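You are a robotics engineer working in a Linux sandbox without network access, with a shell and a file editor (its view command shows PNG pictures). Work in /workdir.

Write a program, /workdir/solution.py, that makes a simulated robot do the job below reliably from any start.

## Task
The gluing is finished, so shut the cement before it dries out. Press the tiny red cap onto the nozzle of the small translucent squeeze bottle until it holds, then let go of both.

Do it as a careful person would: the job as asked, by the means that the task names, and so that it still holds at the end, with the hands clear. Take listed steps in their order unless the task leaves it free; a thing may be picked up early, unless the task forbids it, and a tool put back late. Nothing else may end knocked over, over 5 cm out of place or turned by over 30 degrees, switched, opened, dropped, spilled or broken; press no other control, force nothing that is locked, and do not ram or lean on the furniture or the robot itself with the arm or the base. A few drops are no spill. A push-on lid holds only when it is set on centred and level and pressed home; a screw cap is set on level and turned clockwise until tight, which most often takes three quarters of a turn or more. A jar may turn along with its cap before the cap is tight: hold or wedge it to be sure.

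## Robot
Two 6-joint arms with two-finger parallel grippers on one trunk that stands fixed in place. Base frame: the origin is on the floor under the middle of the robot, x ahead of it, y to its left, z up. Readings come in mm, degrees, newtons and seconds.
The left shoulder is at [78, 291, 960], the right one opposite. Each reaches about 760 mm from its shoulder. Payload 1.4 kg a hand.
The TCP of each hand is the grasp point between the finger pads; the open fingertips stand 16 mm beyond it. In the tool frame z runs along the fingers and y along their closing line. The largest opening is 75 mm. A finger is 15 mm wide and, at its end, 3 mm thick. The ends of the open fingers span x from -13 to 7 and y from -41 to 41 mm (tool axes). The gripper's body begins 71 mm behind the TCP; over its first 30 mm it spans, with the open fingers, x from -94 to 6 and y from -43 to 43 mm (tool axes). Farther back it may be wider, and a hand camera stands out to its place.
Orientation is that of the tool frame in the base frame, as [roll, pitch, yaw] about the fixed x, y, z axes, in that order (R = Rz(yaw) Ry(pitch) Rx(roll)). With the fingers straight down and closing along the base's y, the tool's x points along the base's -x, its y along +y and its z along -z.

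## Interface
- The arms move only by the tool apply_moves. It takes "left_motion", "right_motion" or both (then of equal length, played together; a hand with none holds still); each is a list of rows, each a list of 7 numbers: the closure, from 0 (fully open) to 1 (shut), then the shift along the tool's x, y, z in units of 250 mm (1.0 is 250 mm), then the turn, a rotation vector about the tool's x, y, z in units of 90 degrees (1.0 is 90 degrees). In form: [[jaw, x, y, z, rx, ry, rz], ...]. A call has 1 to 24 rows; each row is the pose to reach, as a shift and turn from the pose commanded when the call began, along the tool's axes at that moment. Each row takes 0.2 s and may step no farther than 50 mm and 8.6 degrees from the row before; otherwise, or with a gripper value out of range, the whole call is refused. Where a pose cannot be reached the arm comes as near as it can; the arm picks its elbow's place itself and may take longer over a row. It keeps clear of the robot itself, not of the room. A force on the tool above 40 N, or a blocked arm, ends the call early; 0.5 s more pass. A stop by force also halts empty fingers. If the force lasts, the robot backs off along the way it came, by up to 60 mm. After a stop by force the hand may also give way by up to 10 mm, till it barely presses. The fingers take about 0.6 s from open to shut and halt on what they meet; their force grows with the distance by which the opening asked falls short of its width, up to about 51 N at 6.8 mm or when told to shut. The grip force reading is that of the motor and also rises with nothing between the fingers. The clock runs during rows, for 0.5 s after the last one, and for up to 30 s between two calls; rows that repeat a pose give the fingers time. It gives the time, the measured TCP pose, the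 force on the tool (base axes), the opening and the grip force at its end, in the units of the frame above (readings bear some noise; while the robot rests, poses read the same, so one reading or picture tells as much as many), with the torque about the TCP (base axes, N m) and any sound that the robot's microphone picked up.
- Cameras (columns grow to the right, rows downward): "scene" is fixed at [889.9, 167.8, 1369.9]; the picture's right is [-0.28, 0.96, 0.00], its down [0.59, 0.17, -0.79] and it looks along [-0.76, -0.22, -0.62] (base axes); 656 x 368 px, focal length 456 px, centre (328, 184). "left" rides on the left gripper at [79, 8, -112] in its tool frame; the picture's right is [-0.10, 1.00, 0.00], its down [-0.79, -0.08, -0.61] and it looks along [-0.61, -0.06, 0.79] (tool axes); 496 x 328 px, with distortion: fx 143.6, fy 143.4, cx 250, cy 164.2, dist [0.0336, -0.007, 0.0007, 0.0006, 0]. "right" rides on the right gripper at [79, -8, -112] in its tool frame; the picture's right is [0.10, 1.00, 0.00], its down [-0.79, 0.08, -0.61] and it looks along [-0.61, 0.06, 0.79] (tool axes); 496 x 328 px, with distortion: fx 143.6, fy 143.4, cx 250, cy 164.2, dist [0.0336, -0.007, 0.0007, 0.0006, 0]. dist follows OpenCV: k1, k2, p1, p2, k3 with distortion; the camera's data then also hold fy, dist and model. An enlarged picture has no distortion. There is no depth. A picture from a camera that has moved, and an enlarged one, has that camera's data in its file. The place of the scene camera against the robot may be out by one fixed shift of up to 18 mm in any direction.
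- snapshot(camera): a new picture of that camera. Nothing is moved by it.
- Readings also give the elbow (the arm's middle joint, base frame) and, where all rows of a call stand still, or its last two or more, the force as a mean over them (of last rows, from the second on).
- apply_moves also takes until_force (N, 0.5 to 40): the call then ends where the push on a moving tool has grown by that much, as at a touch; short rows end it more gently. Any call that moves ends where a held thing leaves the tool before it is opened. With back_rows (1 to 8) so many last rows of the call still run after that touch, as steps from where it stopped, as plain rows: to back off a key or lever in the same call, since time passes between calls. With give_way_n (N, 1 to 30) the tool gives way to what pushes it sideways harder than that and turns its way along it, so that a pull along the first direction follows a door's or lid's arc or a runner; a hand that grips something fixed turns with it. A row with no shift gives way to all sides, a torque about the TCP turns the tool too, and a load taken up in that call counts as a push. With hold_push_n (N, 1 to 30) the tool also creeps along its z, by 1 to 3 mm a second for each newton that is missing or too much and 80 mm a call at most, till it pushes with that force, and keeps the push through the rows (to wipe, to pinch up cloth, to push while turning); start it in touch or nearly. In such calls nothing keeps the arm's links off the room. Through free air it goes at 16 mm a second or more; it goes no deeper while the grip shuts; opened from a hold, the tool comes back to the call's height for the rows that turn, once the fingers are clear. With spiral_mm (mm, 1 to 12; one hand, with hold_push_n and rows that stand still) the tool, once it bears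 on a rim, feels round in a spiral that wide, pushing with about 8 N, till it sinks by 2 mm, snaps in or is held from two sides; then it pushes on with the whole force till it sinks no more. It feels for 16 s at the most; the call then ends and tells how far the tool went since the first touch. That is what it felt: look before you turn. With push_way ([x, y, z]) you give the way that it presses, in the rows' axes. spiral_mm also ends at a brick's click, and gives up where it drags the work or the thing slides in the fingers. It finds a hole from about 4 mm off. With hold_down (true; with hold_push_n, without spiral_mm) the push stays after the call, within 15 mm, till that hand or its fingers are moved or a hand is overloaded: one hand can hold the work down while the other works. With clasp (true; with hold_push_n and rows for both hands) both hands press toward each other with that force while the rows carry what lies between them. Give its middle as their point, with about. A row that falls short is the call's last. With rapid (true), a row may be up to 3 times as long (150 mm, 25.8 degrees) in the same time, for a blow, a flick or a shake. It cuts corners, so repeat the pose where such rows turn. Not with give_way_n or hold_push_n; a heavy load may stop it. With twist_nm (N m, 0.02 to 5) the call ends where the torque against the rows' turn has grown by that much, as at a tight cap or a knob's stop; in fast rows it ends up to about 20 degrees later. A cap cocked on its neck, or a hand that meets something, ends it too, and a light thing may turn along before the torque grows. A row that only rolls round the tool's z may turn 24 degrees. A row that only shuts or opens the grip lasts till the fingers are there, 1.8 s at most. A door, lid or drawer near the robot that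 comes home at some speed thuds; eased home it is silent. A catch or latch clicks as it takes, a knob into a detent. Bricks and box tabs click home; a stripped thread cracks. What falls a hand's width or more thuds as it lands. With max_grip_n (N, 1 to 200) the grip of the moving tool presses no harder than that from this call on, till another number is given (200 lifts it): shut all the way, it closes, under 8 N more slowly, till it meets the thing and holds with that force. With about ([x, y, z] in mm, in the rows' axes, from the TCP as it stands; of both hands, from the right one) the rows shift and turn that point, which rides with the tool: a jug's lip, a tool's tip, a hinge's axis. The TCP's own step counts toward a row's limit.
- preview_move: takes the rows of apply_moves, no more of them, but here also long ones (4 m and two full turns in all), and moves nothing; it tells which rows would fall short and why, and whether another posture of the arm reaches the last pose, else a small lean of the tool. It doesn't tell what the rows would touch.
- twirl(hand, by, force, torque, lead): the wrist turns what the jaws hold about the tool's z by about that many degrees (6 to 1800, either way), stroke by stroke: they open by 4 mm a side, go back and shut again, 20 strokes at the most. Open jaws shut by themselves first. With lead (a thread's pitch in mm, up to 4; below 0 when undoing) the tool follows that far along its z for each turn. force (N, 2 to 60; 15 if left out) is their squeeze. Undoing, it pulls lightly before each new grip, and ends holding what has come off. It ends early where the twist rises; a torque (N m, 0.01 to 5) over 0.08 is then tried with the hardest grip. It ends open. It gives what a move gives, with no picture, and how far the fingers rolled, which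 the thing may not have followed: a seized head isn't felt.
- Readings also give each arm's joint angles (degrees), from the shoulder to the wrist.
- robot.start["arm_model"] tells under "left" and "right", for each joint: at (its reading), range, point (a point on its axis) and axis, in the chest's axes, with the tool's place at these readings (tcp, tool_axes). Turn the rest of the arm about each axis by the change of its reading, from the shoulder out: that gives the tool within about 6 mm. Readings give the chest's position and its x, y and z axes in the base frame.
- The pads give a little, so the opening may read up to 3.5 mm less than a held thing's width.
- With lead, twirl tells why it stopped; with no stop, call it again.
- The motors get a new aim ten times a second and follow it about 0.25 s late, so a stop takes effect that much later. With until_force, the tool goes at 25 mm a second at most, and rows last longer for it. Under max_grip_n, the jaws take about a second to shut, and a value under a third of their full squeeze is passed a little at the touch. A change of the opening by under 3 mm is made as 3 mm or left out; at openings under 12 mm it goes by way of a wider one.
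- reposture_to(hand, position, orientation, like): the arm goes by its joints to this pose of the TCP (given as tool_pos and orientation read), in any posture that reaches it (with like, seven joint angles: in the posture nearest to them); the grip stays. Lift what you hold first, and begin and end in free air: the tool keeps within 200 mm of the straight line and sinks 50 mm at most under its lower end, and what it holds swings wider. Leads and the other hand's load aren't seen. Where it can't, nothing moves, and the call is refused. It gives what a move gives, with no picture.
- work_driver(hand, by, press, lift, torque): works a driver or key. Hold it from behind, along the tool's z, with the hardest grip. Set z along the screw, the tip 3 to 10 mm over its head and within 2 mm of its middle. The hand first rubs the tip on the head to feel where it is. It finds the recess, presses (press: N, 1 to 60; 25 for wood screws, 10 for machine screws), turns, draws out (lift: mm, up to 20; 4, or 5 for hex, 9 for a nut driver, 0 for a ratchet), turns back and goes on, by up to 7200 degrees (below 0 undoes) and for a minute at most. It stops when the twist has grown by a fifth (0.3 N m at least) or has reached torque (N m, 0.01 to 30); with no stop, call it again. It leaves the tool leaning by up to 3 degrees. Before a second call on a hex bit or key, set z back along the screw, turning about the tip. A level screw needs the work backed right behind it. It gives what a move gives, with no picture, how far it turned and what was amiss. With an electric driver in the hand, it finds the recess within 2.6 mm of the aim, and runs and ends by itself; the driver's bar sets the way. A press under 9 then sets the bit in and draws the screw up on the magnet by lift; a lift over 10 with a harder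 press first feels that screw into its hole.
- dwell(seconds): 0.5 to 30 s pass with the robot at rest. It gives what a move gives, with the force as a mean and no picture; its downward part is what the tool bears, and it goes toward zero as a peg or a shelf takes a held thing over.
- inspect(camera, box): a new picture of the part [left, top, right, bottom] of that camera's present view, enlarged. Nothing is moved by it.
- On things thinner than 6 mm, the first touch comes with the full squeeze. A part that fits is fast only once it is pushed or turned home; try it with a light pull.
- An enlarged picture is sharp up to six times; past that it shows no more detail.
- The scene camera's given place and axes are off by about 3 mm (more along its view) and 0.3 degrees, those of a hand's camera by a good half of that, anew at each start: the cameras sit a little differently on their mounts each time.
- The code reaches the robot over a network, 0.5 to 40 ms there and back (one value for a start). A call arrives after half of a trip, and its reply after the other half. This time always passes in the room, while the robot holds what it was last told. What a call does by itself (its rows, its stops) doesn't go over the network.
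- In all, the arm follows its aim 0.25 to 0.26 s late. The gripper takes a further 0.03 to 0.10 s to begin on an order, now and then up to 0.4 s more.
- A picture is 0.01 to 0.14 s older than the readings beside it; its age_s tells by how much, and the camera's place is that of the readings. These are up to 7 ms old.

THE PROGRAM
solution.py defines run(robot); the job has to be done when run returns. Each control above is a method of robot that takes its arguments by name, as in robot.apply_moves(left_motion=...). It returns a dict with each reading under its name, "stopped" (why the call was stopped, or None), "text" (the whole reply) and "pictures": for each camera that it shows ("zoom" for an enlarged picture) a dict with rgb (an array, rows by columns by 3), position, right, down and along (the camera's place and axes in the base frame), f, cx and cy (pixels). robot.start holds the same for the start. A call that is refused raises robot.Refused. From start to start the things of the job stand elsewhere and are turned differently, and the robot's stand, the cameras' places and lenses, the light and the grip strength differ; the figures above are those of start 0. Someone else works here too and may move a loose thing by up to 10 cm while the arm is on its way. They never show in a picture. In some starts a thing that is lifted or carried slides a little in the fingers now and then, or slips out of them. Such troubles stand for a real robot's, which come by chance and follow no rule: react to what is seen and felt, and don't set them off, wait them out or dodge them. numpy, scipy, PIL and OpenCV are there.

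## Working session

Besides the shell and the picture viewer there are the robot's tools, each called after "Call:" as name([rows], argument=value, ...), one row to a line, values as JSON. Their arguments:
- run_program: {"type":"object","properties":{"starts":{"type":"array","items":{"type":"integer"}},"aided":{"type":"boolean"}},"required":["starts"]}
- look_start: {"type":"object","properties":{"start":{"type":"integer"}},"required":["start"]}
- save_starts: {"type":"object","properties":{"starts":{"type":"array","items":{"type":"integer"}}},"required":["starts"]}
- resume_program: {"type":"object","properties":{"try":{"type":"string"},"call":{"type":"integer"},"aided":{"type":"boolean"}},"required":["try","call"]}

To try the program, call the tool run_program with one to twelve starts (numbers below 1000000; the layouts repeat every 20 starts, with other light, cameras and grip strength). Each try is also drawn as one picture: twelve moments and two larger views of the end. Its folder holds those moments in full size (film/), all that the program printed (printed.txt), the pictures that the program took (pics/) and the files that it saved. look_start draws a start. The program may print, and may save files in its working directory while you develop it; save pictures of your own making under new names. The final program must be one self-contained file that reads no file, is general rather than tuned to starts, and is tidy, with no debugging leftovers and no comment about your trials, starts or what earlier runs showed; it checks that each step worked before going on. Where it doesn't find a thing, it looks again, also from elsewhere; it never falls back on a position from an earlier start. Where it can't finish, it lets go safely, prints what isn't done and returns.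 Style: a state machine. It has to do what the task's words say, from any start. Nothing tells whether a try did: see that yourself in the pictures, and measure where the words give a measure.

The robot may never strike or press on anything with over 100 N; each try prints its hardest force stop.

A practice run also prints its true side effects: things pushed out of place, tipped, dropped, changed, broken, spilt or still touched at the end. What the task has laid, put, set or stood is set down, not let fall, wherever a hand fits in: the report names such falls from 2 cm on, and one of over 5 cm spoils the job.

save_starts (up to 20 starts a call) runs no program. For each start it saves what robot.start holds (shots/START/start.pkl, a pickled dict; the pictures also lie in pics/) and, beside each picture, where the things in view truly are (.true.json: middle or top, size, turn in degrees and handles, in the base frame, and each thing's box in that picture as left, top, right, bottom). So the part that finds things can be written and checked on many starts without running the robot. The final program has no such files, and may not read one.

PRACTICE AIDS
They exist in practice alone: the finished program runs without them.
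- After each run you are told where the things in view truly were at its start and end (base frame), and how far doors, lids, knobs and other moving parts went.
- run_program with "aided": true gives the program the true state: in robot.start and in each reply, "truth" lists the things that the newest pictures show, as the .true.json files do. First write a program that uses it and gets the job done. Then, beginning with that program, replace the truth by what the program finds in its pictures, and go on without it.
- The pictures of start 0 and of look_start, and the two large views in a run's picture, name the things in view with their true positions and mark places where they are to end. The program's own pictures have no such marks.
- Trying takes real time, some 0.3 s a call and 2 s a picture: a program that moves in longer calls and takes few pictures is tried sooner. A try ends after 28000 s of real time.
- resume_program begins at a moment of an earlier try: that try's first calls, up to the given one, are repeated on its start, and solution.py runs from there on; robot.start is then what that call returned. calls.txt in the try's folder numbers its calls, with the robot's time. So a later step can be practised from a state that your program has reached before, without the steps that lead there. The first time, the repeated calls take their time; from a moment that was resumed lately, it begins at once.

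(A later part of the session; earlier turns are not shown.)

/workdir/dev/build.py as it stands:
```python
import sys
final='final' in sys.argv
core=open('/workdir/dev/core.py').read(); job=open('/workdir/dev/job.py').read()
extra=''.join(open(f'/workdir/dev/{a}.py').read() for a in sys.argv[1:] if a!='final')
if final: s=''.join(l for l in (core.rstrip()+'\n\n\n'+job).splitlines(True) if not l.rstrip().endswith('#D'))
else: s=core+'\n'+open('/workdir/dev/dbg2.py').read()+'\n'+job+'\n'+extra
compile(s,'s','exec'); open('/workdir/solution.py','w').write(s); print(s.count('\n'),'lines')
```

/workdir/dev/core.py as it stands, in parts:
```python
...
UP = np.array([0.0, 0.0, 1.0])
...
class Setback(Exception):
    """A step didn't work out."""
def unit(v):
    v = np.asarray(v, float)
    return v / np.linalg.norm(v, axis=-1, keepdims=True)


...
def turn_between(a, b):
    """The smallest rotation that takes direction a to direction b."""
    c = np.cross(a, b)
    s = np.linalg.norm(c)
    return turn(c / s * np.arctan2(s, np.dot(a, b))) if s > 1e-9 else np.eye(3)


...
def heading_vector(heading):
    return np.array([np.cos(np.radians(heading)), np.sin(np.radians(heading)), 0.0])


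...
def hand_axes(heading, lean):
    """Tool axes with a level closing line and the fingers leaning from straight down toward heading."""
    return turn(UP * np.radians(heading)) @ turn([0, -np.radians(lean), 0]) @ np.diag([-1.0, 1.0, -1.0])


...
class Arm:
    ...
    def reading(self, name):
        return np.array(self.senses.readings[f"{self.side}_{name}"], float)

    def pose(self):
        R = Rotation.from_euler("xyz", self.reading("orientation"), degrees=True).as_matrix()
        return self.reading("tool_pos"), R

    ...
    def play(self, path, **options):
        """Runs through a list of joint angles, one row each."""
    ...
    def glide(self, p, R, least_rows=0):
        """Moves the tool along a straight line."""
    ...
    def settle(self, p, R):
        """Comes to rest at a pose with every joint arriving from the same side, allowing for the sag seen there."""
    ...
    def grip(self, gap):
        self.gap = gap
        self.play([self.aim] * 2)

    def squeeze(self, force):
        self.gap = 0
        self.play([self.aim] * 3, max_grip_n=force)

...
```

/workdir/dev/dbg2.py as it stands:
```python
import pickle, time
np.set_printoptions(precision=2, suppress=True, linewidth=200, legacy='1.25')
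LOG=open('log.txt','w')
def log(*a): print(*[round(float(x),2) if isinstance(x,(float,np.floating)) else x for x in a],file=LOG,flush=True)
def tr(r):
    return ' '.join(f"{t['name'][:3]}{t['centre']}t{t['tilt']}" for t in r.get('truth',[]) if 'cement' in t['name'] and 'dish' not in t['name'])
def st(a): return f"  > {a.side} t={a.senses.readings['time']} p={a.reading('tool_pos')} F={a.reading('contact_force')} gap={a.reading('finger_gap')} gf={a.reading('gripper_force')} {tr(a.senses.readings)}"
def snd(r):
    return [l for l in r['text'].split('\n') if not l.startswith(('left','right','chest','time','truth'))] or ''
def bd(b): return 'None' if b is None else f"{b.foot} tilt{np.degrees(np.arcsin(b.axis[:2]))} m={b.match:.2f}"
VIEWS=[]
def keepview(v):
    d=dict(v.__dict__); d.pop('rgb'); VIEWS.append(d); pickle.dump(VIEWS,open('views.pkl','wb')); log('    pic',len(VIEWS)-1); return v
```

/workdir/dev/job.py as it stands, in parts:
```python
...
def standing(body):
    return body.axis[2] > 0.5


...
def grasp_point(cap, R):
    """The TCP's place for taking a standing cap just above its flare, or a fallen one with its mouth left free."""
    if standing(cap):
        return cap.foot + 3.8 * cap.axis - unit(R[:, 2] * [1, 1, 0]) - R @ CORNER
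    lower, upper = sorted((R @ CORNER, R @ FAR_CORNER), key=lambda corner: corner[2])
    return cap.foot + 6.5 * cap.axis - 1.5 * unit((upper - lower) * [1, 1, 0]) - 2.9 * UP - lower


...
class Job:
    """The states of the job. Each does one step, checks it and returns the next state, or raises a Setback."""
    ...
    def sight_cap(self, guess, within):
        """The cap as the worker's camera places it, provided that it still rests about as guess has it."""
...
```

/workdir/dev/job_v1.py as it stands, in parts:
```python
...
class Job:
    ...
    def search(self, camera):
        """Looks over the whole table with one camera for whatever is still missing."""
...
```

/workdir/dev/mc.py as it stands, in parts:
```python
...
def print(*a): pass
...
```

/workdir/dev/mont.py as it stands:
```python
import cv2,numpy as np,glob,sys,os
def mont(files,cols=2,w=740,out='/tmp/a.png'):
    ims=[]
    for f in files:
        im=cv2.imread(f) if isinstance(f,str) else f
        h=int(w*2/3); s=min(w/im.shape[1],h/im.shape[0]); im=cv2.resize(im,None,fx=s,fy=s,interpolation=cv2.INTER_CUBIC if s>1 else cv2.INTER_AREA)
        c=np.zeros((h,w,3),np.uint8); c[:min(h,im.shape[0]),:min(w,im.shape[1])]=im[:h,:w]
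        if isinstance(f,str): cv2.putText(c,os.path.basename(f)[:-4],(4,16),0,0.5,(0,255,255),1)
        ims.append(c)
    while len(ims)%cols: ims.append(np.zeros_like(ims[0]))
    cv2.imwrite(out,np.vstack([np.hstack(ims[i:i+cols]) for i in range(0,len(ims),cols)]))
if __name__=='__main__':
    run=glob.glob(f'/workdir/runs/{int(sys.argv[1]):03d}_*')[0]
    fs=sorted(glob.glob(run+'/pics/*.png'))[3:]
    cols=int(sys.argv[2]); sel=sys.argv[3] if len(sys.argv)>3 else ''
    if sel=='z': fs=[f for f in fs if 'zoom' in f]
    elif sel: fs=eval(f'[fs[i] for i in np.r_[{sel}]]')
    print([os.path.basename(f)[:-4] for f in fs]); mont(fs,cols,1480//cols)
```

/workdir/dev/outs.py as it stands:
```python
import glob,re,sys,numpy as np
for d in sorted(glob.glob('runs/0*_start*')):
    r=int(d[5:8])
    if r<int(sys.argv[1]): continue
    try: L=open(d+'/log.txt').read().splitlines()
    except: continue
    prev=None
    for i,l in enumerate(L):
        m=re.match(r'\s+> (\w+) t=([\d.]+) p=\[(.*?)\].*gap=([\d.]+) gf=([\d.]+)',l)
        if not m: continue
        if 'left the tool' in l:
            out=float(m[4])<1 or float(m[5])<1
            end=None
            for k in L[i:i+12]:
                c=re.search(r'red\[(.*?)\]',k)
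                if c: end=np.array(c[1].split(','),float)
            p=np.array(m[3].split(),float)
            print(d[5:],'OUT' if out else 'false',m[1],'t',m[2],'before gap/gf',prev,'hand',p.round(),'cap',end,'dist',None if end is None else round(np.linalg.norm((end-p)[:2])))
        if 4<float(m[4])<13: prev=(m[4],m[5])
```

Call:
run_program(starts=[570,572,355,481,485,393,508,129,410,398,132,242], aided=true)

```text
start 570: the program ran to its end; ended at 543 s after 332 calls; force stops 0; side effects: none; picture: runs/067_start570/film.png
truly, at the start (base frame, mm): squeeze bottle of plastic cement middle [363.0, 30.0, 791.0], turned -114.0 degrees; square yellow-rimmed tray middle [504.0, 310.0, 760.0], turned -42.0 degrees; red cap of the cement bottle middle [608.0, -85.0, 756.0], turned -45.0 degrees
truly, at the end (base frame, mm): squeeze bottle of plastic cement middle [363.0, 30.0, 791.0], turned -115.0 degrees; red cap of the cement bottle middle [363.0, 30.0, 834.0], turned 155.0 degrees; square yellow-rimmed tray middle [504.0, 310.0, 760.0], turned -42.0 degrees
Setback in carry: the right arm stopped short.
Setback in grasp: the cap rests otherwise than it seemed.
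Setback in put_down: the right arm stopped short.
Setback in grasp: the cap isn't where it was.
Setback in put_down: the cap isn't in the fingers.
The cap is pressed onto the bottle.

start 572: the program ran to its end; ended at 179 s after 187 calls; force stops 0; side effects: glue cap tipped; glue cap on the floor; picture: runs/067_start572/film.png
truly, at the start (base frame, mm): squeeze bottle of plastic cement middle [466.0, 8.0, 791.0], turned 62.0 degrees; square yellow-rimmed tray middle [469.0, 275.0, 760.0], turned -42.0 degrees
truly, at the end (base frame, mm): squeeze bottle of plastic cement middle [466.0, 8.0, 791.0], turned 62.0 degrees; square yellow-rimmed tray middle [469.0, 275.0, 760.0], turned -42.0 degrees; sponge middle [339.0, 622.0, 769.0]; mobile phone middle [612.0, 429.0, 754.0], turned 23.0 degrees
Setback in carry: test drop.
Setback in carry: the right arm stopped short.
The cap can't be found.
Not done: the cap isn't pressed onto the bottle.

start 355: the program ran to its end; ended at 135 s after 86 calls; force stops 0; side effects: none; picture: runs/067_start355/film.png
truly, at the start (base frame, mm): squeeze bottle of plastic cement middle [530.0, -102.0, 791.0], turned 80.0 degrees; red cap of the cement bottle middle [608.0, -85.0, 756.0], turned -45.0 degrees; square yellow-rimmed tray middle [504.0, 310.0, 760.0], turned -42.0 degrees
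truly, at the end (base frame, mm): squeeze bottle of plastic cement middle [533.0, -102.0, 791.0], turned 80.0 degrees; square yellow-rimmed tray middle [504.0, 310.0, 760.0], turned -42.0 degrees; red cap of the cement bottle middle [533.0, -102.0, 834.0], turned -104.0 degrees; sponge middle [375.0, 658.0, 769.0]
Setback in carry: test drop.
The cap is pressed onto the bottle.

start 481: the program ran to its end; ended at 313 s after 182 calls; force stops 0; side effects: none; picture: runs/067_start481/film.png
truly, at the start (base frame, mm): squeeze bottle of plastic cement middle [409.0, -22.0, 791.0], turned 127.0 degrees; red cap of the cement bottle middle [573.0, -49.0, 756.0], turned -45.0 degrees; square yellow-rimmed tray middle [469.0, 346.0, 760.0], turned -42.0 degrees
truly, at the end (base frame, mm): squeeze bottle of plastic cement middle [411.0, -23.0, 791.0], turned 127.0 degrees; square yellow-rimmed tray middle [469.0, 346.0, 760.0], turned -42.0 degrees; red cap of the cement bottle middle [411.0, -23.0, 834.0], turned -70.0 degrees
Setback in carry: test drop.
Setback in align: it is unclear how the cap sits in the fingers.
The cap is pressed onto the bottle.

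start 485: the program ran to its end; ended at 144 s after 93 calls; force stops 0; side effects: none; picture: runs/067_start485/film.png
truly, at the start (base frame, mm): squeeze bottle of plastic cement middle [368.0, 53.0, 791.0], turned -22.0 degrees; square yellow-rimmed tray middle [469.0, 275.0, 760.0], turned -42.0 degrees; red cap of the cement bottle middle [573.0, -120.0, 756.0], turned -45.0 degrees
truly, at the end (base frame, mm): squeeze bottle of plastic cement middle [369.0, 53.0, 791.0], turned -22.0 degrees; red cap of the cement bottle middle [369.0, 53.0, 834.0], turned 96.0 degrees; square yellow-rimmed tray middle [469.0, 275.0, 760.0], turned -42.0 degrees; sponge middle [339.0, 622.0, 769.0]; mobile phone middle [612.0, 429.0, 754.0], turned 23.0 degrees
Setback in carry: test drop.
The cap is pressed onto the bottle.

start 393: the program ran to its end; ended at 419 s after 240 calls; force stops 0; side effects: none; picture: runs/067_start393/film.png
truly, at the start (base frame, mm): squeeze bottle of plastic cement middle [513.0, -103.0, 791.0], turned -153.0 degrees; square yellow-rimmed tray middle [469.0, 275.0, 760.0], turned -42.0 degrees
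truly, at the end (base frame, mm): squeeze bottle of plastic cement middle [514.0, -103.0, 791.0], turned -153.0 degrees; square yellow-rimmed tray middle [469.0, 275.0, 760.0], turned -42.0 degrees; red cap of the cement bottle middle [514.0, -103.0, 834.0], turned 62.0 degrees; sponge middle [339.0, 622.0, 769.0]; mobile phone middle [612.0, 429.0, 754.0], turned 23.0 degrees
Setback in carry: the right arm stopped short.
Setback in grasp: the hand has no room at the cap as it lies.
Setback in grasp: the cap isn't where it was.
Setback in grasp: the hand has no room at the cap as it lies.
Setback in put_down: the cap isn't in the fingers.
The cap is pressed onto the bottle.

start 508: the program ran to its end; ended at 49 s after 36 calls; force stops 0; side effects: glue cap tipped; picture: runs/067_start508/film.png
truly, at the start (base frame, mm): squeeze bottle of plastic cement middle [639.0, 30.0, 791.0], turned 175.0 degrees; square yellow-rimmed tray middle [539.0, 346.0, 760.0], turned -42.0 degrees
truly, at the end (base frame, mm): squeeze bottle of plastic cement middle [639.0, 30.0, 791.0], turned 175.0 degrees; square yellow-rimmed tray middle [539.0, 346.0, 760.0], turned -42.0 degrees
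Setback in grasp: the cap isn't in the fingers.
No grasp is left that would bring the cap to the nozzle.
Not done: the cap isn't pressed onto the bottle.

start 129: the program ran to its end; ended at 865 s after 466 calls; force stops 0; side effects: none; picture: runs/067_start129/film.png
truly, at the start (base frame, mm): squeeze bottle of plastic cement middle [613.0, 101.0, 791.0], turned 117.0 degrees; square yellow-rimmed tray middle [504.0, 311.0, 760.0], turned -42.0 degrees; red cap of the cement bottle middle [608.0, -85.0, 756.0], turned -45.0 degrees
truly, at the end (base frame, mm): squeeze bottle of plastic cement middle [614.0, 101.0, 791.0], turned 117.0 degrees; square yellow-rimmed tray middle [504.0, 311.0, 760.0], turned -42.0 degrees; red cap of the cement bottle middle [614.0, 101.0, 834.0], turned 55.0 degrees; sponge middle [375.0, 658.0, 769.0]
Setback in carry: test drop.
Setback in put_down: the left arm stopped short.
Setback in put_down: the cap isn't in the fingers.
Setback in grasp: the hand has no room at the cap as it lies.
The cap is pressed onto the bottle.

start 410: the program ran to its end; ended at 143 s after 92 calls; force stops 0; side effects: none; picture: runs/067_start410/film.png
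truly, at the start (base frame, mm): squeeze bottle of plastic cement middle [363.0, 31.0, 791.0], turned -114.0 degrees; square yellow-rimmed tray middle [504.0, 311.0, 760.0], turned -42.0 degrees; red cap of the cement bottle middle [608.0, -85.0, 756.0], turned -45.0 degrees
truly, at the end (base frame, mm): squeeze bottle of plastic cement middle [363.0, 31.0, 791.0], turned -114.0 degrees; red cap of the cement bottle middle [363.0, 31.0, 834.0], turned -87.0 degrees; square yellow-rimmed tray middle [504.0, 311.0, 760.0], turned -42.0 degrees; sponge middle [375.0, 658.0, 769.0]
Setback in carry: test drop.
The cap is pressed onto the bottle.

start 398: the program ran to its end; ended at 168 s after 116 calls; force stops 0; side effects: none; picture: runs/067_start398/film.png
truly, at the start (base frame, mm): squeeze bottle of plastic cement middle [320.0, 127.0, 791.0], turned -2.0 degrees; square yellow-rimmed tray middle [433.0, 381.0, 760.0], turned -42.0 degrees; red cap of the cement bottle middle [537.0, -14.0, 756.0], turned -45.0 degrees
truly, at the end (base frame, mm): squeeze bottle of plastic cement middle [320.0, 128.0, 791.0], turned -2.0 degrees; red cap of the cement bottle middle [320.0, 128.0, 834.0], turned 102.0 degrees; square yellow-rimmed tray middle [433.0, 381.0, 760.0], turned -42.0 degrees
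Setback in carry: test drop.
The cap is pressed onto the bottle.

start 132: the program ran to its end; ended at 437 s after 248 calls; force stops 0; side effects: none; picture: runs/067_start132/film.png
truly, at the start (base frame, mm): squeeze bottle of plastic cement middle [466.0, 8.0, 791.0], turned 62.0 degrees; red cap of the cement bottle middle [573.0, -120.0, 756.0], turned -45.0 degrees; square yellow-rimmed tray middle [469.0, 275.0, 760.0], turned -42.0 degrees
truly, at the end (base frame, mm): squeeze bottle of plastic cement middle [466.0, 8.0, 791.0], turned 62.0 degrees; square yellow-rimmed tray middle [469.0, 275.0, 760.0], turned -42.0 degrees; red cap of the cement bottle middle [466.0, 8.0, 834.0], turned 135.0 degrees; sponge middle [339.0, 622.0, 769.0]; mobile phone middle [612.0, 429.0, 754.0], turned 23.0 degrees
Setback in carry: test drop.
Setback in put_down: the right arm stopped short.
Setback in put_down: the cap isn't in the fingers.
The cap is pressed onto the bottle.

start 242: the program ran to its end; ended at 156 s after 107 calls; force stops 0; side effects: none; picture: runs/067_start242/film.png
truly, at the start (base frame, mm): squeeze bottle of plastic cement middle [475.0, 2.0, 791.0], turned -86.0 degrees; square yellow-rimmed tray middle [469.0, 346.0, 760.0], turned -42.0 degrees; red cap of the cement bottle middle [573.0, -49.0, 756.0], turned -45.0 degrees
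truly, at the end (base frame, mm): squeeze bottle of plastic cement middle [476.0, 2.0, 791.0], turned -86.0 degrees; square yellow-rimmed tray middle [469.0, 346.0, 760.0], turned -42.0 degrees; red cap of the cement bottle middle [476.0, 2.0, 834.0], turned -128.0 degrees
truly, parts that move: thumb key of the lighter slides from 0 (shut) to 5 (open) mm: -0 at the start, -0 to -0 on the way, -0 at the end
Setback in carry: test drop.
The cap is pressed onto the bottle.
```

```bash
cd /workdir; python3 dev/outs.py 67; for s in 508 393 129 132 570; do echo == $s; grep -E "isn't in the fingers" -B7 runs/067_start$s/log.txt | grep -E "^\s+>|SETBACK|PINCH" | sed -E 's/ F=\[[^]]*\]//; s/squ\[[^]]*\]t0 //' | cut -c1-170; done
```

```text
067_start129 OUT left t 293.5 before gap/gf ('7.5', '5.8') hand [521. -60. 880.] cap [ 526. -250.  754.] dist 190
067_start132 OUT right t 90.9 before gap/gf ('12.3', '6.3') hand [ 567. -146.  844.] cap [ 545. -192.  754.] dist 52
067_start393 OUT right t 40.8 before gap/gf ('7.7', '4.6') hand [ 566. -106.  865.] cap [568. -98. 754.] dist 8
067_start570 OUT right t 38.6 before gap/gf ('7.4', '4.2') hand [591. -68. 863.] cap [597. -65. 756.] dist 7
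067_start570 OUT right t 216.4 before gap/gf ('7.4', '6.1') hand [446. -40. 877.] cap [449. -30. 754.] dist 11
067_start572 OUT right t 87.7 before gap/gf ('7.5', '6.1') hand [ 523. -186.  865.] cap None dist None
== 508
  > right t=32.3 p=[636.9 -48.4 786.2] gap=0.0 gf=40.0 red[708.0, 53.0, 754.0]t96  
  > right t=33.4 p=[636.9 -48.4 786.2] gap=0.0 gf=39.7 red[664.0, 42.0, 754.0]t96  
PINCH 0 0.0 39.7
  > right t=34.8 p=[631.2 -51.2 796.3] gap=0.0 gf=40.6 red[664.0, 42.0, 754.0]t96  
SETBACK the cap isn't in the fingers 
== 393
  > left t=178.6 p=[570.  -84.5 762.6] gap=0.0 gf=44.4 red[570.0, -126.0, 754.0]t96  
  > left t=179.7 p=[570.  -84.5 762.5] gap=0.0 gf=44.7 red[570.0, -126.0, 754.0]t96  
PINCH 0 0.0 44.7
  > left t=181.1 p=[564.  -80.7 764.8] gap=0.0 gf=44.5 red[570.0, -126.0, 754.0]t96  
SETBACK the cap isn't in the fingers 
== 129
  > right t=335.4 p=[ 520.5 -237.9  769.1] gap=0.0 gf=40.8 red[528.0, -256.0, 754.0]t96  
  > right t=336.5 p=[ 520.5 -237.9  769.1] gap=0.0 gf=41.2 red[528.0, -256.0, 754.0]t96  
PINCH 0 0.0 41.2
  > right t=337.9 p=[ 515.4 -240.1  782.7] gap=0.0 gf=40.6 red[528.0, -256.0, 754.0]t96  
SETBACK the cap isn't in the fingers 
== 132
  > left t=195.2 p=[528.3 -80.9 767.9] gap=0.0 gf=40.3 red[483.0, -125.0, 754.0]t96  
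  > left t=196.4 p=[528.3 -80.9 767.8] gap=0.0 gf=40.8 red[483.0, -114.0, 754.0]t96  
PINCH 0 0.0 40.8
  > left t=197.7 p=[523.5 -76.9 780. ] gap=0.0 gf=40.7 red[483.0, -114.0, 754.0]t96  
SETBACK the cap isn't in the fingers 
== 570
  > left t=362.5 p=[456.8 -14.1 768.8] gap=0.0 gf=37.8 red[471.0, 0.0, 754.0]t96  
  > left t=363.6 p=[456.8 -14.  768.7] gap=0.0 gf=37.8 red[471.0, 0.0, 754.0]t96  
PINCH 0 0.0 37.8
  > left t=365.0 p=[452.9  -7.3 782.2] gap=0.0 gf=38.1 red[471.0, 0.0, 754.0]t96  
SETBACK the cap isn't in the fingers 
```

```bash
cd /workdir; for s in 508 393 129 132 570; do echo == $s; grep -E "PINCH 0 0.0" -B14 runs/067_start$s/log.txt | sed -E 's/squ\[[^]]*\]t0 //' | cut -c1-170; grep -E "^plan|PINCH" runs/067_start$s/log.txt | grep -B1 "PINCH 0 0.0"; done
```

```text
== 508
   cap right [644.84 -45.14 768.34] tilt[-6.27 -0.21] m=1.00
grasp [ -3.18  -0.47 -16.38] [-0.65 -1.34 -3.39]
  > right t=28.1 p=[637.4 -47.6 787.5] F=[1.4 0.  0.4] gap=21.8 gf=0.1 red[643.0, -49.0, 756.0]t0  
   elbow 74.12 74.12
    pic 11
   cap right [643.96 -45.54 768.47] tilt[-7.02 -0.33] m=0.95
grasp [-1.76  0.36 -1.6 ] [-1.3  -1.33 -5.04]
  > right t=30.9 p=[637.  -48.3 786.3] F=[-0.5  0.6  0.2] gap=21.8 gf=0.0 red[643.0, -49.0, 756.0]t0  
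   elbow 74.7 74.28
    pic 12
   cap right [643.18 -45.32 768.42] tilt[-6.94 -0.48] m=0.88
grasp [-1.72  1.23 -0.44] [-2.16 -1.03 -4.55]
  > right t=32.3 p=[636.9 -48.4 786.2] F=[ 0.8  1.4 -0.6] gap=0.0 gf=40.0 red[708.0, 53.0, 754.0]t96  
  > right t=33.4 p=[636.9 -48.4 786.2] F=[1.1 0.7 0.8] gap=0.0 gf=39.7 red[664.0, 42.0, 754.0]t96  
PINCH 0 0.0 39.7
plan [ 8.36  0.   22.51 52.  ]
PINCH 0 0.0 39.7
== 393
   cap left [569.68 -99.54 751.34] tilt[17.99 70.46] m=0.93
grasp [  1.32  -1.66 -12.03] [-1.64 -1.7   1.6 ]
  > left t=174.4 p=[571.9 -84.  762.6] F=[0.6 0.4 1.4] gap=21.8 gf=0.0 red[568.0, -98.0, 754.0]t96  
   elbow 48.31 47.26
    pic 47
   cap left [569.7  -99.27 751.19] tilt[16.27 72.47] m=0.94
grasp [ 0.28 -2.61 -1.25] [-3.83 -2.82  0.35]
  > left t=177.2 p=[569.5 -83.5 761.8] F=[-7.   3.   0.9] gap=21.8 gf=0.1 red[568.0, -98.0, 754.0]t96  
   elbow 49.06 48.69
    pic 48
   cap left [569.37 -99.63 751.01] tilt[16.02 72.89] m=0.93
grasp [ 1.6  -0.79 -0.56] [-2.68 -3.53  0.49]
  > left t=178.6 p=[570.  -84.5 762.6] F=[-1.6  1.3  1.5] gap=0.0 gf=44.4 red[570.0, -126.0, 754.0]t96  
  > left t=179.7 p=[570.  -84.5 762.5] F=[-2.3  1.6  1.2] gap=0.0 gf=44.7 red[570.0, -126.0, 754.0]t96  
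PINCH 0 0.0 44.7
plan [ 52.34   1.   -76.63  52.  ]
PINCH 0 0.0 44.7
== 129
   cap right [ 525.61 -249.46  755.07] tilt[-23.04  66.15] m=1.00
grasp [ -7.03   2.22 -13.03] [ 2.09 -4.48  0.01]
  > right t=331.3 p=[ 520.5 -237.1  767.7] F=[-1.  -0.6  0.6] gap=22.8 gf=0.0 red[526.0, -250.0, 754.0]t96  
   elbow 82.92 83.24
    pic 76
   cap right [ 524.93 -250.68  754.45] tilt[-23.05  65.72] m=1.00
grasp [-0.82  1.49 -1.15] [ 1.81 -4.57 -0.38]
  > right t=334.1 p=[ 521.  -237.9  767.7] F=[2.4 1.5 2. ] gap=22.8 gf=0.0 red[526.0, -250.0, 754.0]t96  
   elbow 83.44 83.84
    pic 77
   cap right [ 525.15 -250.72  754.53] tilt[-23.12  65.6 ] m=0.99
grasp [-0.05  1.54 -1.07] [ 0.49 -5.06 -1.35]
  > right t=335.4 p=[ 520.5 -237.9  769.1] F=[-2.4  0.   2.2] gap=0.0 gf=40.8 red[528.0, -256.0, 754.0]t96  
  > right t=336.5 p=[ 520.5 -237.9  769.1] F=[-2.6 -1.2  2.6] gap=0.0 gf=41.2 red[528.0, -256.0, 754.0]t96  
PINCH 0 0.0 41.2
plan [  5.5    0.   116.18 -30.  ]
PINCH 0 0.0 41.2
== 132
   cap left [529.98 -94.15 756.82] tilt[-13.81  75.14] m=0.97
grasp [ -1.76  -0.89 -15.61] [-1.5   0.93 -2.73]
  > left t=191.2 p=[525.9 -80.6 767.9] F=[ 0.5 -0.3  0.9] gap=22.0 gf=0.4 red[532.0, -88.0, 754.0]t96  
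   elbow 63.63 63.66
    pic 48
   cap left [530.8  -94.25 756.52] tilt[-13.87  75.33] m=0.92
grasp [ 0.76  1.53 -0.44] [-0.62  0.53 -2.92]
  > left t=193.8 p=[528.2 -80.9 767.9] F=[-4.4  2.8  1.1] gap=22.0 gf=0.1 red[532.0, -88.0, 754.0]t96  
   elbow 62.99 62.49
    pic 49
   cap left [530.49 -94.58 756.36] tilt[-13.43  75.79] m=0.90
grasp [ 0.28 -0.99 -0.57] [-1.66  0.54 -3.23]
  > left t=195.2 p=[528.3 -80.9 767.9] F=[-1.4  1.1  0.5] gap=0.0 gf=40.3 red[483.0, -125.0, 754.0]t96  
  > left t=196.4 p=[528.3 -80.9 767.8] F=[-1.4  1.4  0.4] gap=0.0 gf=40.8 red[483.0, -114.0, 754.0]t96  
PINCH 0 0.0 40.8
plan [  4.69   1.   -78.11  46.  ]
PINCH 0 0.0 40.8
== 570
    pic 110
   cap left [464.93  -3.57 751.23] tilt[-51.21 -38.17] m=1.00
  > left t=358.1 p=[455.5 -13.5 780.9] F=[ 1.4 -1.4  0.5] gap=21.1 gf=0.1 red[466.0, -1.0, 754.0]t96  
   elbow 62.48 62.02
    pic 111
   cap left [466.57  -1.4  751.82] tilt[-51.11 -38.43] m=1.00
grasp [ -2.74  -2.77 -16.77] [-1.06  1.61 -3.43]
  > left t=361.1 p=[455.6  -9.5 764.4] F=[-4.9  6.4  1. ] gap=21.1 gf=0.0 red[466.0, -1.0, 754.0]t96  
   elbow 64.08 63.74
    pic 112
   cap left [466.46  -0.66 751.34] tilt[-51.22 -38.12] m=0.95
grasp [-0.62 -0.25 -0.85] [-0.58  1.36 -3.68]
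  > left t=362.5 p=[456.8 -14.1 768.8] F=[-1.6  2.2  1.8] gap=0.0 gf=37.8 red[471.0, 0.0, 754.0]t96  
  > left t=363.6 p=[456.8 -14.  768.7] F=[-1.2  1.7  0.7] gap=0.0 gf=37.8 red[471.0, 0.0, 754.0]t96  
PINCH 0 0.0 37.8
plan [  7.63   1.   218.47 -30.  ]
PINCH 0 0.0 37.8
```

```bash
cd /workdir; cat dev/pn.py; ls runs/067_start508/pics | head -60; sed -n 1,60p runs/067_start508/log.txt | cut -c1-170
```

```text
# pn.py COLS RUN_START:num,num (file numbers)
import sys,glob,cv2
sys.path.insert(0,'/workdir/dev')
from mont import mont
ims=[]
for a in sys.argv[2:]:
    r,idx=a.split(':',1); n,s=r.split('_')
    for i in idx.split(','):
        im=cv2.imread(glob.glob(f'/workdir/runs/{int(n):03d}_start{s}/pics/{int(i):03d}_*.png')[0]); cv2.putText(im,f'{r}:{i}',(4,24),0,0.8,(0,255,255),2); ims.append(im)
c=int(sys.argv[1]); mont(ims,c,1480//c)
000_left.json
000_left.png
000_right.json
000_right.png
000_scene.json
000_scene.png
004_scene.json
004_scene.png
005_zoom.json
005_zoom.png
006_zoom.json
006_zoom.png
007_zoom.json
007_zoom.png
008_zoom.json
008_zoom.png
011_zoom.json
011_zoom.png
013_zoom.json
013_zoom.png
014_scene.json
014_scene.png
015_zoom.json
015_zoom.png
018_zoom.json
018_zoom.png
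021_zoom.json
021_zoom.png
023_zoom.json
023_zoom.png
026_zoom.json
026_zoom.png
037_scene.json
037_scene.png
038_zoom.json
038_zoom.png
039_zoom.json
039_zoom.png
040_zoom.json
040_zoom.png
041_zoom.json
041_zoom.png
STATE survey
  > left t=3.2 p=[259.6 298.4 998.8] F=[ 1.4 -0.6  1.3] gap=75.0 gf=0.0 squ[639.0, 30.0, 791.0]t0  
  > right t=6.5 p=[ 260.  -298.9  998.8] F=[1.9 1.4 2. ] gap=75.0 gf=0.1 squ[639.0, 30.0, 791.0]t0  
    pic 0
    pic 1
   bottle scene 0.87 [642.57  25.37 747.33] tilt[0.51 0.01] m=0.90
      bore 0.84 [-0.06  0.38]
    pic 2
   bottle scene 0.86 [641.75  25.79 746.2 ] tilt[0.39 0.09] m=0.89
      bore 0.8 [-0.03  0.39]
    pic 3
    pic 4
   cap scene [649.85 -55.41 749.39] tilt[-1.35  0.83] m=1.00
survey [650.32 -55.61 750.  ] tilt[0. 0.] m=1.00 [644.49  24.34 750.  ] tilt[0. 0.] m=0.90
STATE plan
plan [ 8.36  0.   22.51 52.  ]
STATE approach
  > right t=13.0 p=[ 493.2 -125.1  915.1] F=[-3.7 -1.9  0.2] gap=75.0 gf=0.1 squ[639.0, 30.0, 791.0]t0 red[643.0, -49.0, 756.0]t0  
    pic 5
fingers [ 1.33 -1.92  0.7 ]
  > right t=17.4 p=[609.7 -73.  897.9] F=[ 0.5 -0.4  1.6] gap=75.0 gf=0.2 squ[639.0, 30.0, 791.0]t0 red[643.0, -49.0, 756.0]t0  
    pic 6
   cap right [654.68 -43.72 768.96] tilt[-2.74  1.91] m=1.00
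    pic 7
    pic 8
   bottle scene 0.87 [642.13  25.62 746.71] tilt[0.42 0.06] m=0.90
      bore 0.84 [-0.06  0.4 ]
STATE grasp
  > right t=19.1 p=[610.2 -73.1 897.8] F=[0.  0.4 1.6] gap=21.8 gf=0.0 squ[639.0, 30.0, 791.0]t0 red[643.0, -49.0, 756.0]t0  
  > right t=21.9 p=[647.7 -47.5 823.5] F=[-6.  -3.5  1.5] gap=21.8 gf=0.1 squ[639.0, 30.0, 791.0]t0 red[643.0, -49.0, 756.0]t0  
    pic 9
   cap right [646.53 -44.27 767.3 ] tilt[-4.46  1.01] m=1.00
  > right t=25.1 p=[639.2 -45.3 802.2] F=[-2.2 -0.3 -0.1] gap=21.8 gf=0.1 squ[639.0, 30.0, 791.0]t0 red[643.0, -49.0, 756.0]t0  
   elbow 72.48 72.15
    pic 10
   cap right [644.84 -45.14 768.34] tilt[-6.27 -0.21] m=1.00
grasp [ -3.18  -0.47 -16.38] [-0.65 -1.34 -3.39]
  > right t=28.1 p=[637.4 -47.6 787.5] F=[1.4 0.  0.4] gap=21.8 gf=0.1 squ[639.0, 30.0, 791.0]t0 red[643.0, -49.0, 756.0]t0  
   elbow 74.12 74.12
    pic 11
   cap right [643.96 -45.54 768.47] tilt[-7.02 -0.33] m=0.95
grasp [-1.76  0.36 -1.6 ] [-1.3  -1.33 -5.04]
  > right t=30.9 p=[637.  -48.3 786.3] F=[-0.5  0.6  0.2] gap=21.8 gf=0.0 squ[639.0, 30.0, 791.0]t0 red[643.0, -49.0, 756.0]t0  
   elbow 74.7 74.28
    pic 12
   cap right [643.18 -45.32 768.42] tilt[-6.94 -0.48] m=0.88
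grasp [-1.72  1.23 -0.44] [-2.16 -1.03 -4.55]
  > right t=32.3 p=[636.9 -48.4 786.2] F=[ 0.8  1.4 -0.6] gap=0.0 gf=40.0 squ[639.0, 30.0, 791.0]t0 red[708.0, 53.0, 754.0]t96  
  > right t=33.4 p=[636.9 -48.4 786.2] F=[1.1 0.7 0.8] gap=0.0 gf=39.7 squ[639.0, 30.0, 791.0]t0 red[664.0, 42.0, 754.0]t96  
PINCH 0 0.0 39.7
  > right t=34.8 p=[631.2 -51.2 796.3] F=[ 1.9  1.3 -2.4] gap=0.0 gf=40.6 squ[639.0, 30.0, 791.0]t0 red[664.0, 42.0, 754.0]t96  
SETBACK the cap isn't in the fingers 
STATE recover
STATE release
  > right t=35.9 p=[631.1 -50.9 796.5] F=[ 0.9  1.1 -1.8] gap=22.1 gf=0.1 squ[639.0, 30.0, 791.0]t0 red[664.0, 42.0, 754.0]t96  
  > right t=38.1 p=[630.5 -50.3 867. ] F=[ 0.7 -0.4 -2.2] gap=22.1 gf=0.0 squ[639.0, 30.0, 791.0]t0 red[664.0, 42.0, 754.0]t96  
STATE verify
STATE survey
  > right t=39.2 p=[630.7 -50.1 874.3] F=[-0.1 -0.4 -3. ] gap=22.1 gf=0.2 squ[639.0, 30.0, 791.0]t0 red[664.0, 42.0, 754.0]t96  
  > right t=42.8 p=[ 486.5 -212.8  944.5] F=[5.  1.1 1.1] gap=22.1 gf=0.0 squ[639.0, 30.0, 791.0]t0 red[664.0, 42.0, 754.0]t96  
```

```bash
cd /workdir; ls runs/066_start508/pics | grep zoom.png | head -14 | tr '\n' ' '; python3 dev/pn.py 2 67_508:23,26 66_508:26,30
```

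```text
005_zoom.png 006_zoom.png 007_zoom.png 008_zoom.png 011_zoom.png 013_zoom.png 015_zoom.png 018_zoom.png 021_zoom.png 023_zoom.png 028_zoom.png 032_zoom.png 033_zoom.png 035_zoom.png Traceback (most recent call last):
  File "/workdir/dev/pn.py", line 9, in <module>
    im=cv2.imread(glob.glob(f'/workdir/runs/{int(n):03d}_start{s}/pics/{int(i):03d}_*.png')[0]); cv2.putText(im,f'{r}:{i}',(4,24),0,0.8,(0,255,255),2); ims.append(im)
                  ~~~~~~~~~~~~~~~~~~~~~~~~~~~~~~~~~~~~~~~~~~~~~~~~~~~~~~~~~~~~~~~~~~~~~~~~~^^^
IndexError: list index out of range
```

```bash
cd /workdir; python3 dev/pn.py 2 67_508:23,26 66_508:23,28; grep -E "^grasp|fingers|PINCH|^hold" runs/066_start508/log.txt | head
```

```text
fingers [ 1.33 -1.92  0.69]
grasp [ -3.89  -0.27 -17.38] [-1.29 -1.54 -4.11]
grasp [ 0.13 -0.05 -0.61] [-0.28 -1.06 -4.53]
PINCH 0 7.0 6.2
hold [ 8.96 -0.09 18.08] [-0.03 -0.03  0.12] 1.55 [638.37 -47.7  776.31] tilt[-5.22 -1.41] m=0.71
hold [ 9.06 -0.07 18.02] [ 0.1   0.02 -0.05] 0.47 [636.53  16.26 886.59] tilt[-4.66 -3.17] m=0.73
hold [ 9.13 -0.1  18.13] [ 0.07 -0.02  0.1 ] 0.29 [639.64  39.14 870.27] tilt[-7.59 -1.41] m=0.82
hold [ 9.06 -0.07 18.1 ] [-0.07  0.02 -0.02] 0.21 [641.1   37.33 861.08] tilt[-8.21 -1.83] m=0.77
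hold [ 8.99 -0.07 18.07] [-0.06  0.01 -0.03] 0.17 [640.47  35.99 855.72] tilt[-7.9  -1.77] m=0.76
hold [ 8.94 -0.06 18.12] [-0.05  0.    0.04] 0.37 [640.9   36.71 848.22] tilt[-7.38 -1.96] m=0.72
```

View /tmp/a.png

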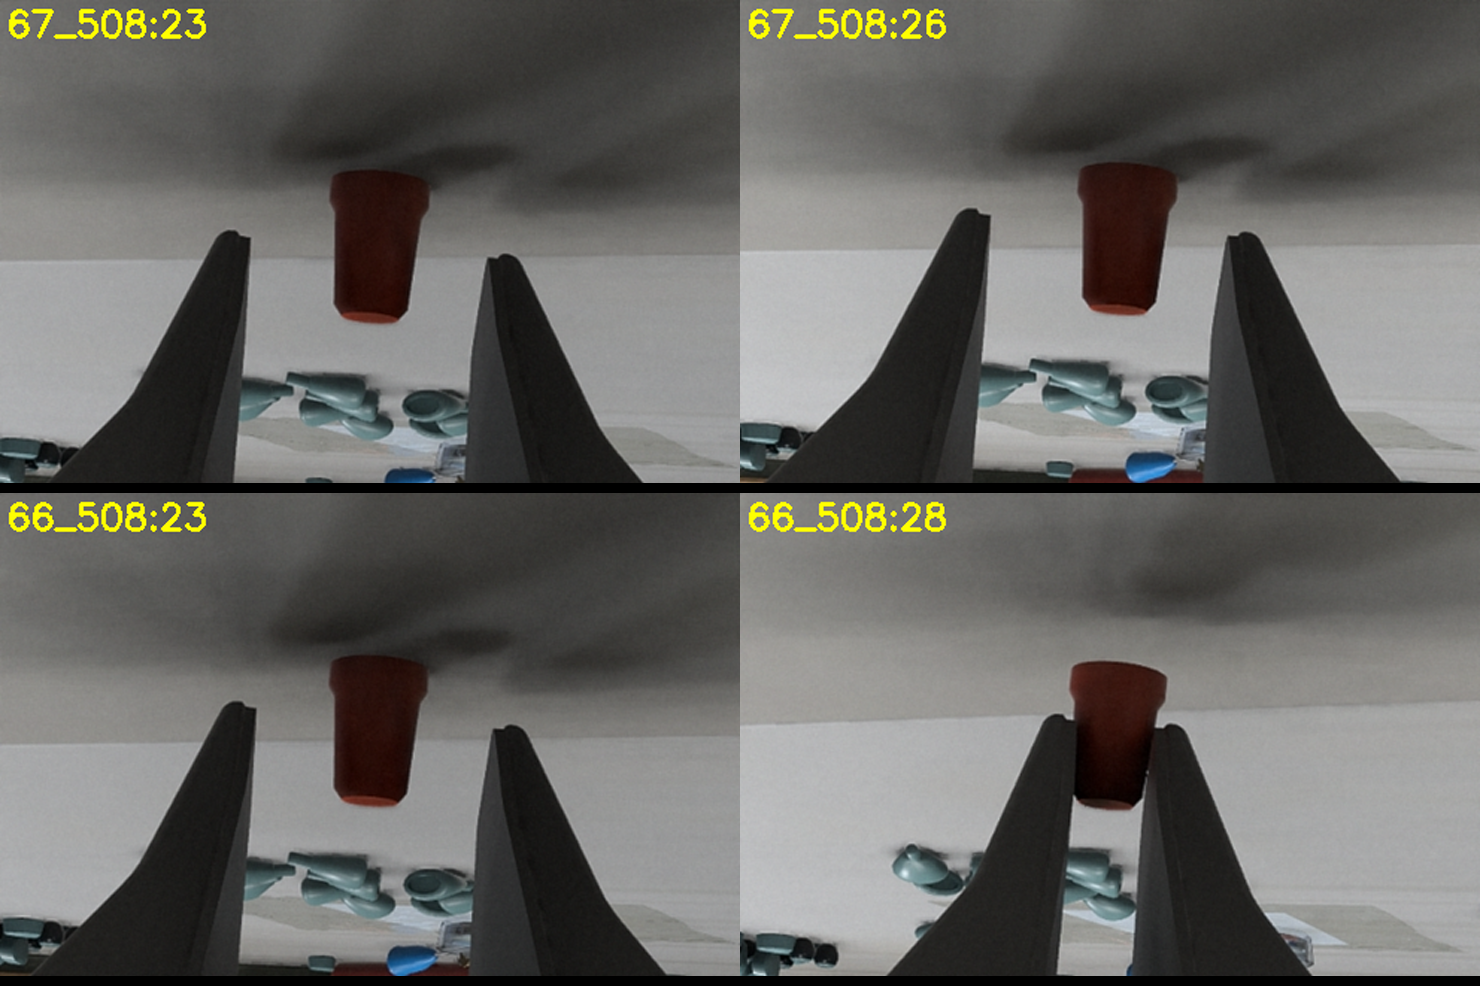

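```bash
cd /workdir; cat > dev/closes.py <<'EOF'
import glob,re,sys,collections,numpy as np
S=collections.defaultdict(lambda:[0,0,[]]); E=[]
for d in sorted(glob.glob('runs/0*_start*')):
    r=int(d[5:8])
    if r<int(sys.argv[1]): continue
    try: L=open(d+'/log.txt').read().splitlines()
    except: continue
    for i,l in enumerate(L[:-3]):
        if not l.startswith('grasp ['): continue
        m=re.match(r'\s+> (\w+) t=([\d.]+) p=\[(.*?)\].*gap=([\d.]+) gf=([\d.]+)',L[i+1])
        if not m or float(m[4])>15: continue
        t=[k for k in L[i-4:i] if k.startswith('   cap')]
        tilt=np.linalg.norm(np.array(re.search(r'tilt\[(.*?)\]',t[-1])[1].split(),float)) if t else 0
        kind='stand' if tilt<30 else 'lying'
        ver='a<=40' if r<=40 else 'b41-61' if r<=61 else f'c{r}'
        lost=float(m[4])<3 or float(m[5])<1
        s=S[ver,kind]; s[0]+=1; s[1]+=lost
        if lost: s[2].append(d[5:]+l[5:].split(']')[0]+']')
        E.append((kind,lost,*np.array(l[7:].split(']')[0].split(),float)))
for k in sorted(S): print(k,*S[k])
e=np.array([x[2:] for x in E if x[0]=='stand']); print('stand |y|>1:',(abs(e[:,1])>1).sum(),'of',len(e),' x<-1.5',(e[:,0]<-1.5).sum())
EOF
python3 dev/closes.py 30
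```

```text
('a<=40', 'lying') 2 0 []
('a<=40', 'stand') 72 0 []
('b41-61', 'lying') 91 2 ['048_start397 [ 0.08 -0.89 -0.05]', '054_start492 [-2.52 -0.01 -1.44]']
('b41-61', 'stand') 233 0 []
('c63', 'stand') 12 0 []
('c64', 'stand') 1 0 []
('c65', 'lying') 19 0 []
('c65', 'stand') 26 0 []
('c66', 'stand') 12 0 []
('c67', 'lying') 24 4 ['067_start129 [-0.05  1.54 -1.07]', '067_start132 [ 0.28 -0.99 -0.57]', '067_start393 [ 1.6  -0.79 -0.56]', '067_start570 [-0.62 -0.25 -0.85]']
('c67', 'stand') 25 1 ['067_start508 [-1.72  1.23 -0.44]']
stand |y|>1: 69 of 381  x<-1.5 23
```

```bash
cd /workdir
cat > dev/x19.py <<'EOF'
CY=[0]
def grasp(self):
    arm,R=self.worker,hand_axes(self.heading,self.lean)
    rng=np.random.default_rng(int(arm.robot.start['pictures']['scene']['rgb'].sum())%9973+CY[0])
    cap,self.cap=self.cap,None
    arm.grip(22); arm.glide(grasp_point(cap,R)+32*UP,R); cap=self.sight_cap(cap,20)
    if abs(cap.axis@R[:,1])<.7: R=turn_between(R[:,1],unit(R[:,1]-cap.axis*(cap.axis@R[:,1])))@R
    arm.settle(grasp_point(cap,R)+14*UP,R); cap=self.sight_cap(cap,12)
    B=np.c_[heading_vector(self.heading),R[:,1],UP]
    while CY[0]<21:
        CY[0]+=1
        off=B@[rng.uniform(-1.5,1.5),(-1)**CY[0]*rng.uniform(1,2.2),rng.uniform(0,.8)]
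        arm.settle(grasp_point(cap,R)+off,R); cap=self.sight_cap(cap,12)
        p,Rn=arm.pose(); err=(grasp_point(cap,Rn)-p)@B
        v=CY[0]%3; out=[]
        for f in ((200,4),(3,4),(3,200,4))[v]:
            arm.squeeze(f); out+=[float(arm.reading('finger_gap')),float(arm.reading('gripper_force'))]
        log('CLOSE',v,'stand' if standing(cap) else 'lying',self.lean,err,out)
        arm.gap=22; arm.play([arm.aim]*2,max_grip_n=200)
        if out[-2]<3: raise Setback('lost')
        cap=self.sight_cap(cap,12)
    self.done=True
    return self.retire
Job.grasp=grasp
EOF
python3 dev/build.py x19
```

```text
1369 lines
```

Call:
run_program(starts=[508,393,129,132,588,589,580,583], aided=true)

```text
start 508: the program ran to its end; ended at 188 s after 154 calls; force stops 0; side effects: none; picture: runs/068_start508/film.png
truly, at the start (base frame, mm): squeeze bottle of plastic cement middle [639.0, 30.0, 791.0], turned 175.0 degrees; square yellow-rimmed tray middle [539.0, 346.0, 760.0], turned -42.0 degrees
truly, at the end (base frame, mm): squeeze bottle of plastic cement middle [639.0, 30.0, 791.0], turned 175.0 degrees; square yellow-rimmed tray middle [539.0, 346.0, 760.0], turned -42.0 degrees
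The cap is pressed onto the bottle.

start 393: the program ran to its end; ended at 219 s after 179 calls; force stops 1, the hardest at 40 N; side effects: none; picture: runs/068_start393/film.png
truly, at the start (base frame, mm): squeeze bottle of plastic cement middle [513.0, -103.0, 791.0], turned -153.0 degrees; square yellow-rimmed tray middle [469.0, 275.0, 760.0], turned -42.0 degrees
truly, at the end (base frame, mm): squeeze bottle of plastic cement middle [513.0, -103.0, 791.0], turned -153.0 degrees; square yellow-rimmed tray middle [469.0, 275.0, 760.0], turned -42.0 degrees; sponge middle [339.0, 622.0, 769.0]; red cap of the cement bottle middle [581.0, -122.0, 756.0], turned -64.0 degrees; mobile phone middle [612.0, 429.0, 754.0], turned 23.0 degrees
Setback in grasp: the right arm stopped short.
The cap is pressed onto the bottle.

start 129: the program ran to its end; ended at 189 s after 154 calls; force stops 0; side effects: none; picture: runs/068_start129/film.png
truly, at the start (base frame, mm): squeeze bottle of plastic cement middle [613.0, 101.0, 791.0], turned 117.0 degrees; square yellow-rimmed tray middle [504.0, 311.0, 760.0], turned -42.0 degrees; red cap of the cement bottle middle [608.0, -85.0, 756.0], turned -45.0 degrees
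truly, at the end (base frame, mm): squeeze bottle of plastic cement middle [613.0, 101.0, 791.0], turned 117.0 degrees; square yellow-rimmed tray middle [504.0, 311.0, 760.0], turned -42.0 degrees; sponge middle [375.0, 658.0, 769.0]
The cap is pressed onto the bottle.

start 132: the program ran to its end; ended at 186 s after 153 calls; force stops 0; side effects: none; picture: runs/068_start132/film.png
truly, at the start (base frame, mm): squeeze bottle of plastic cement middle [466.0, 8.0, 791.0], turned 62.0 degrees; red cap of the cement bottle middle [573.0, -120.0, 756.0], turned -45.0 degrees; square yellow-rimmed tray middle [469.0, 275.0, 760.0], turned -42.0 degrees
truly, at the end (base frame, mm): squeeze bottle of plastic cement middle [466.0, 8.0, 791.0], turned 62.0 degrees; square yellow-rimmed tray middle [469.0, 275.0, 760.0], turned -42.0 degrees; sponge middle [339.0, 622.0, 769.0]; red cap of the cement bottle middle [584.0, -126.0, 756.0], turned -56.0 degrees; mobile phone middle [612.0, 429.0, 754.0], turned 23.0 degrees
The cap is pressed onto the bottle.

start 588: the program ran to its end; ended at 209 s after 169 calls; force stops 0; side effects: none; picture: runs/068_start588/film.png
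truly, at the start (base frame, mm): squeeze bottle of plastic cement middle [639.0, 30.0, 791.0], turned 175.0 degrees; square yellow-rimmed tray middle [540.0, 346.0, 760.0], turned -42.0 degrees; red cap of the cement bottle middle [643.0, -49.0, 756.0], turned -45.0 degrees
truly, at the end (base frame, mm): squeeze bottle of plastic cement middle [639.0, 30.0, 791.0], turned 175.0 degrees; square yellow-rimmed tray middle [540.0, 346.0, 760.0], turned -42.0 degrees
Setback in grasp: a pose is out of the left arm's reach.
The cap is pressed onto the bottle.

start 589: the program ran to its end; ended at 188 s after 154 calls; force stops 0; side effects: none; picture: runs/068_start589/film.png
truly, at the start (base frame, mm): squeeze bottle of plastic cement middle [613.0, 101.0, 791.0], turned 117.0 degrees; square yellow-rimmed tray middle [504.0, 310.0, 760.0], turned -42.0 degrees; red cap of the cement bottle middle [608.0, -85.0, 756.0], turned -45.0 degrees
truly, at the end (base frame, mm): squeeze bottle of plastic cement middle [613.0, 101.0, 791.0], turned 117.0 degrees; square yellow-rimmed tray middle [504.0, 310.0, 760.0], turned -42.0 degrees; sponge middle [375.0, 658.0, 769.0]
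The cap is pressed onto the bottle.

start 580: the program ran to its end; ended at 189 s after 154 calls; force stops 0; side effects: none; picture: runs/068_start580/film.png
truly, at the start (base frame, mm): squeeze bottle of plastic cement middle [337.0, 43.0, 791.0], turned 175.0 degrees; red cap of the cement bottle middle [573.0, -49.0, 756.0], turned -45.0 degrees; square yellow-rimmed tray middle [469.0, 346.0, 760.0], turned -42.0 degrees
truly, at the end (base frame, mm): squeeze bottle of plastic cement middle [337.0, 43.0, 791.0], turned 175.0 degrees; square yellow-rimmed tray middle [469.0, 346.0, 760.0], turned -42.0 degrees
The cap is pressed onto the bottle.

start 583: the program ran to its end; ended at 186 s after 154 calls; force stops 0; side effects: none; picture: runs/068_start583/film.png
truly, at the start (base frame, mm): squeeze bottle of plastic cement middle [556.0, 19.0, 791.0], turned 150.0 degrees; square yellow-rimmed tray middle [504.0, 381.0, 760.0], turned -42.0 degrees; red cap of the cement bottle middle [608.0, -14.0, 756.0], turned -45.0 degrees
truly, at the end (base frame, mm): squeeze bottle of plastic cement middle [556.0, 19.0, 791.0], turned 150.0 degrees; square yellow-rimmed tray middle [504.0, 381.0, 760.0], turned -42.0 degrees
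The cap is pressed onto the bottle.
```

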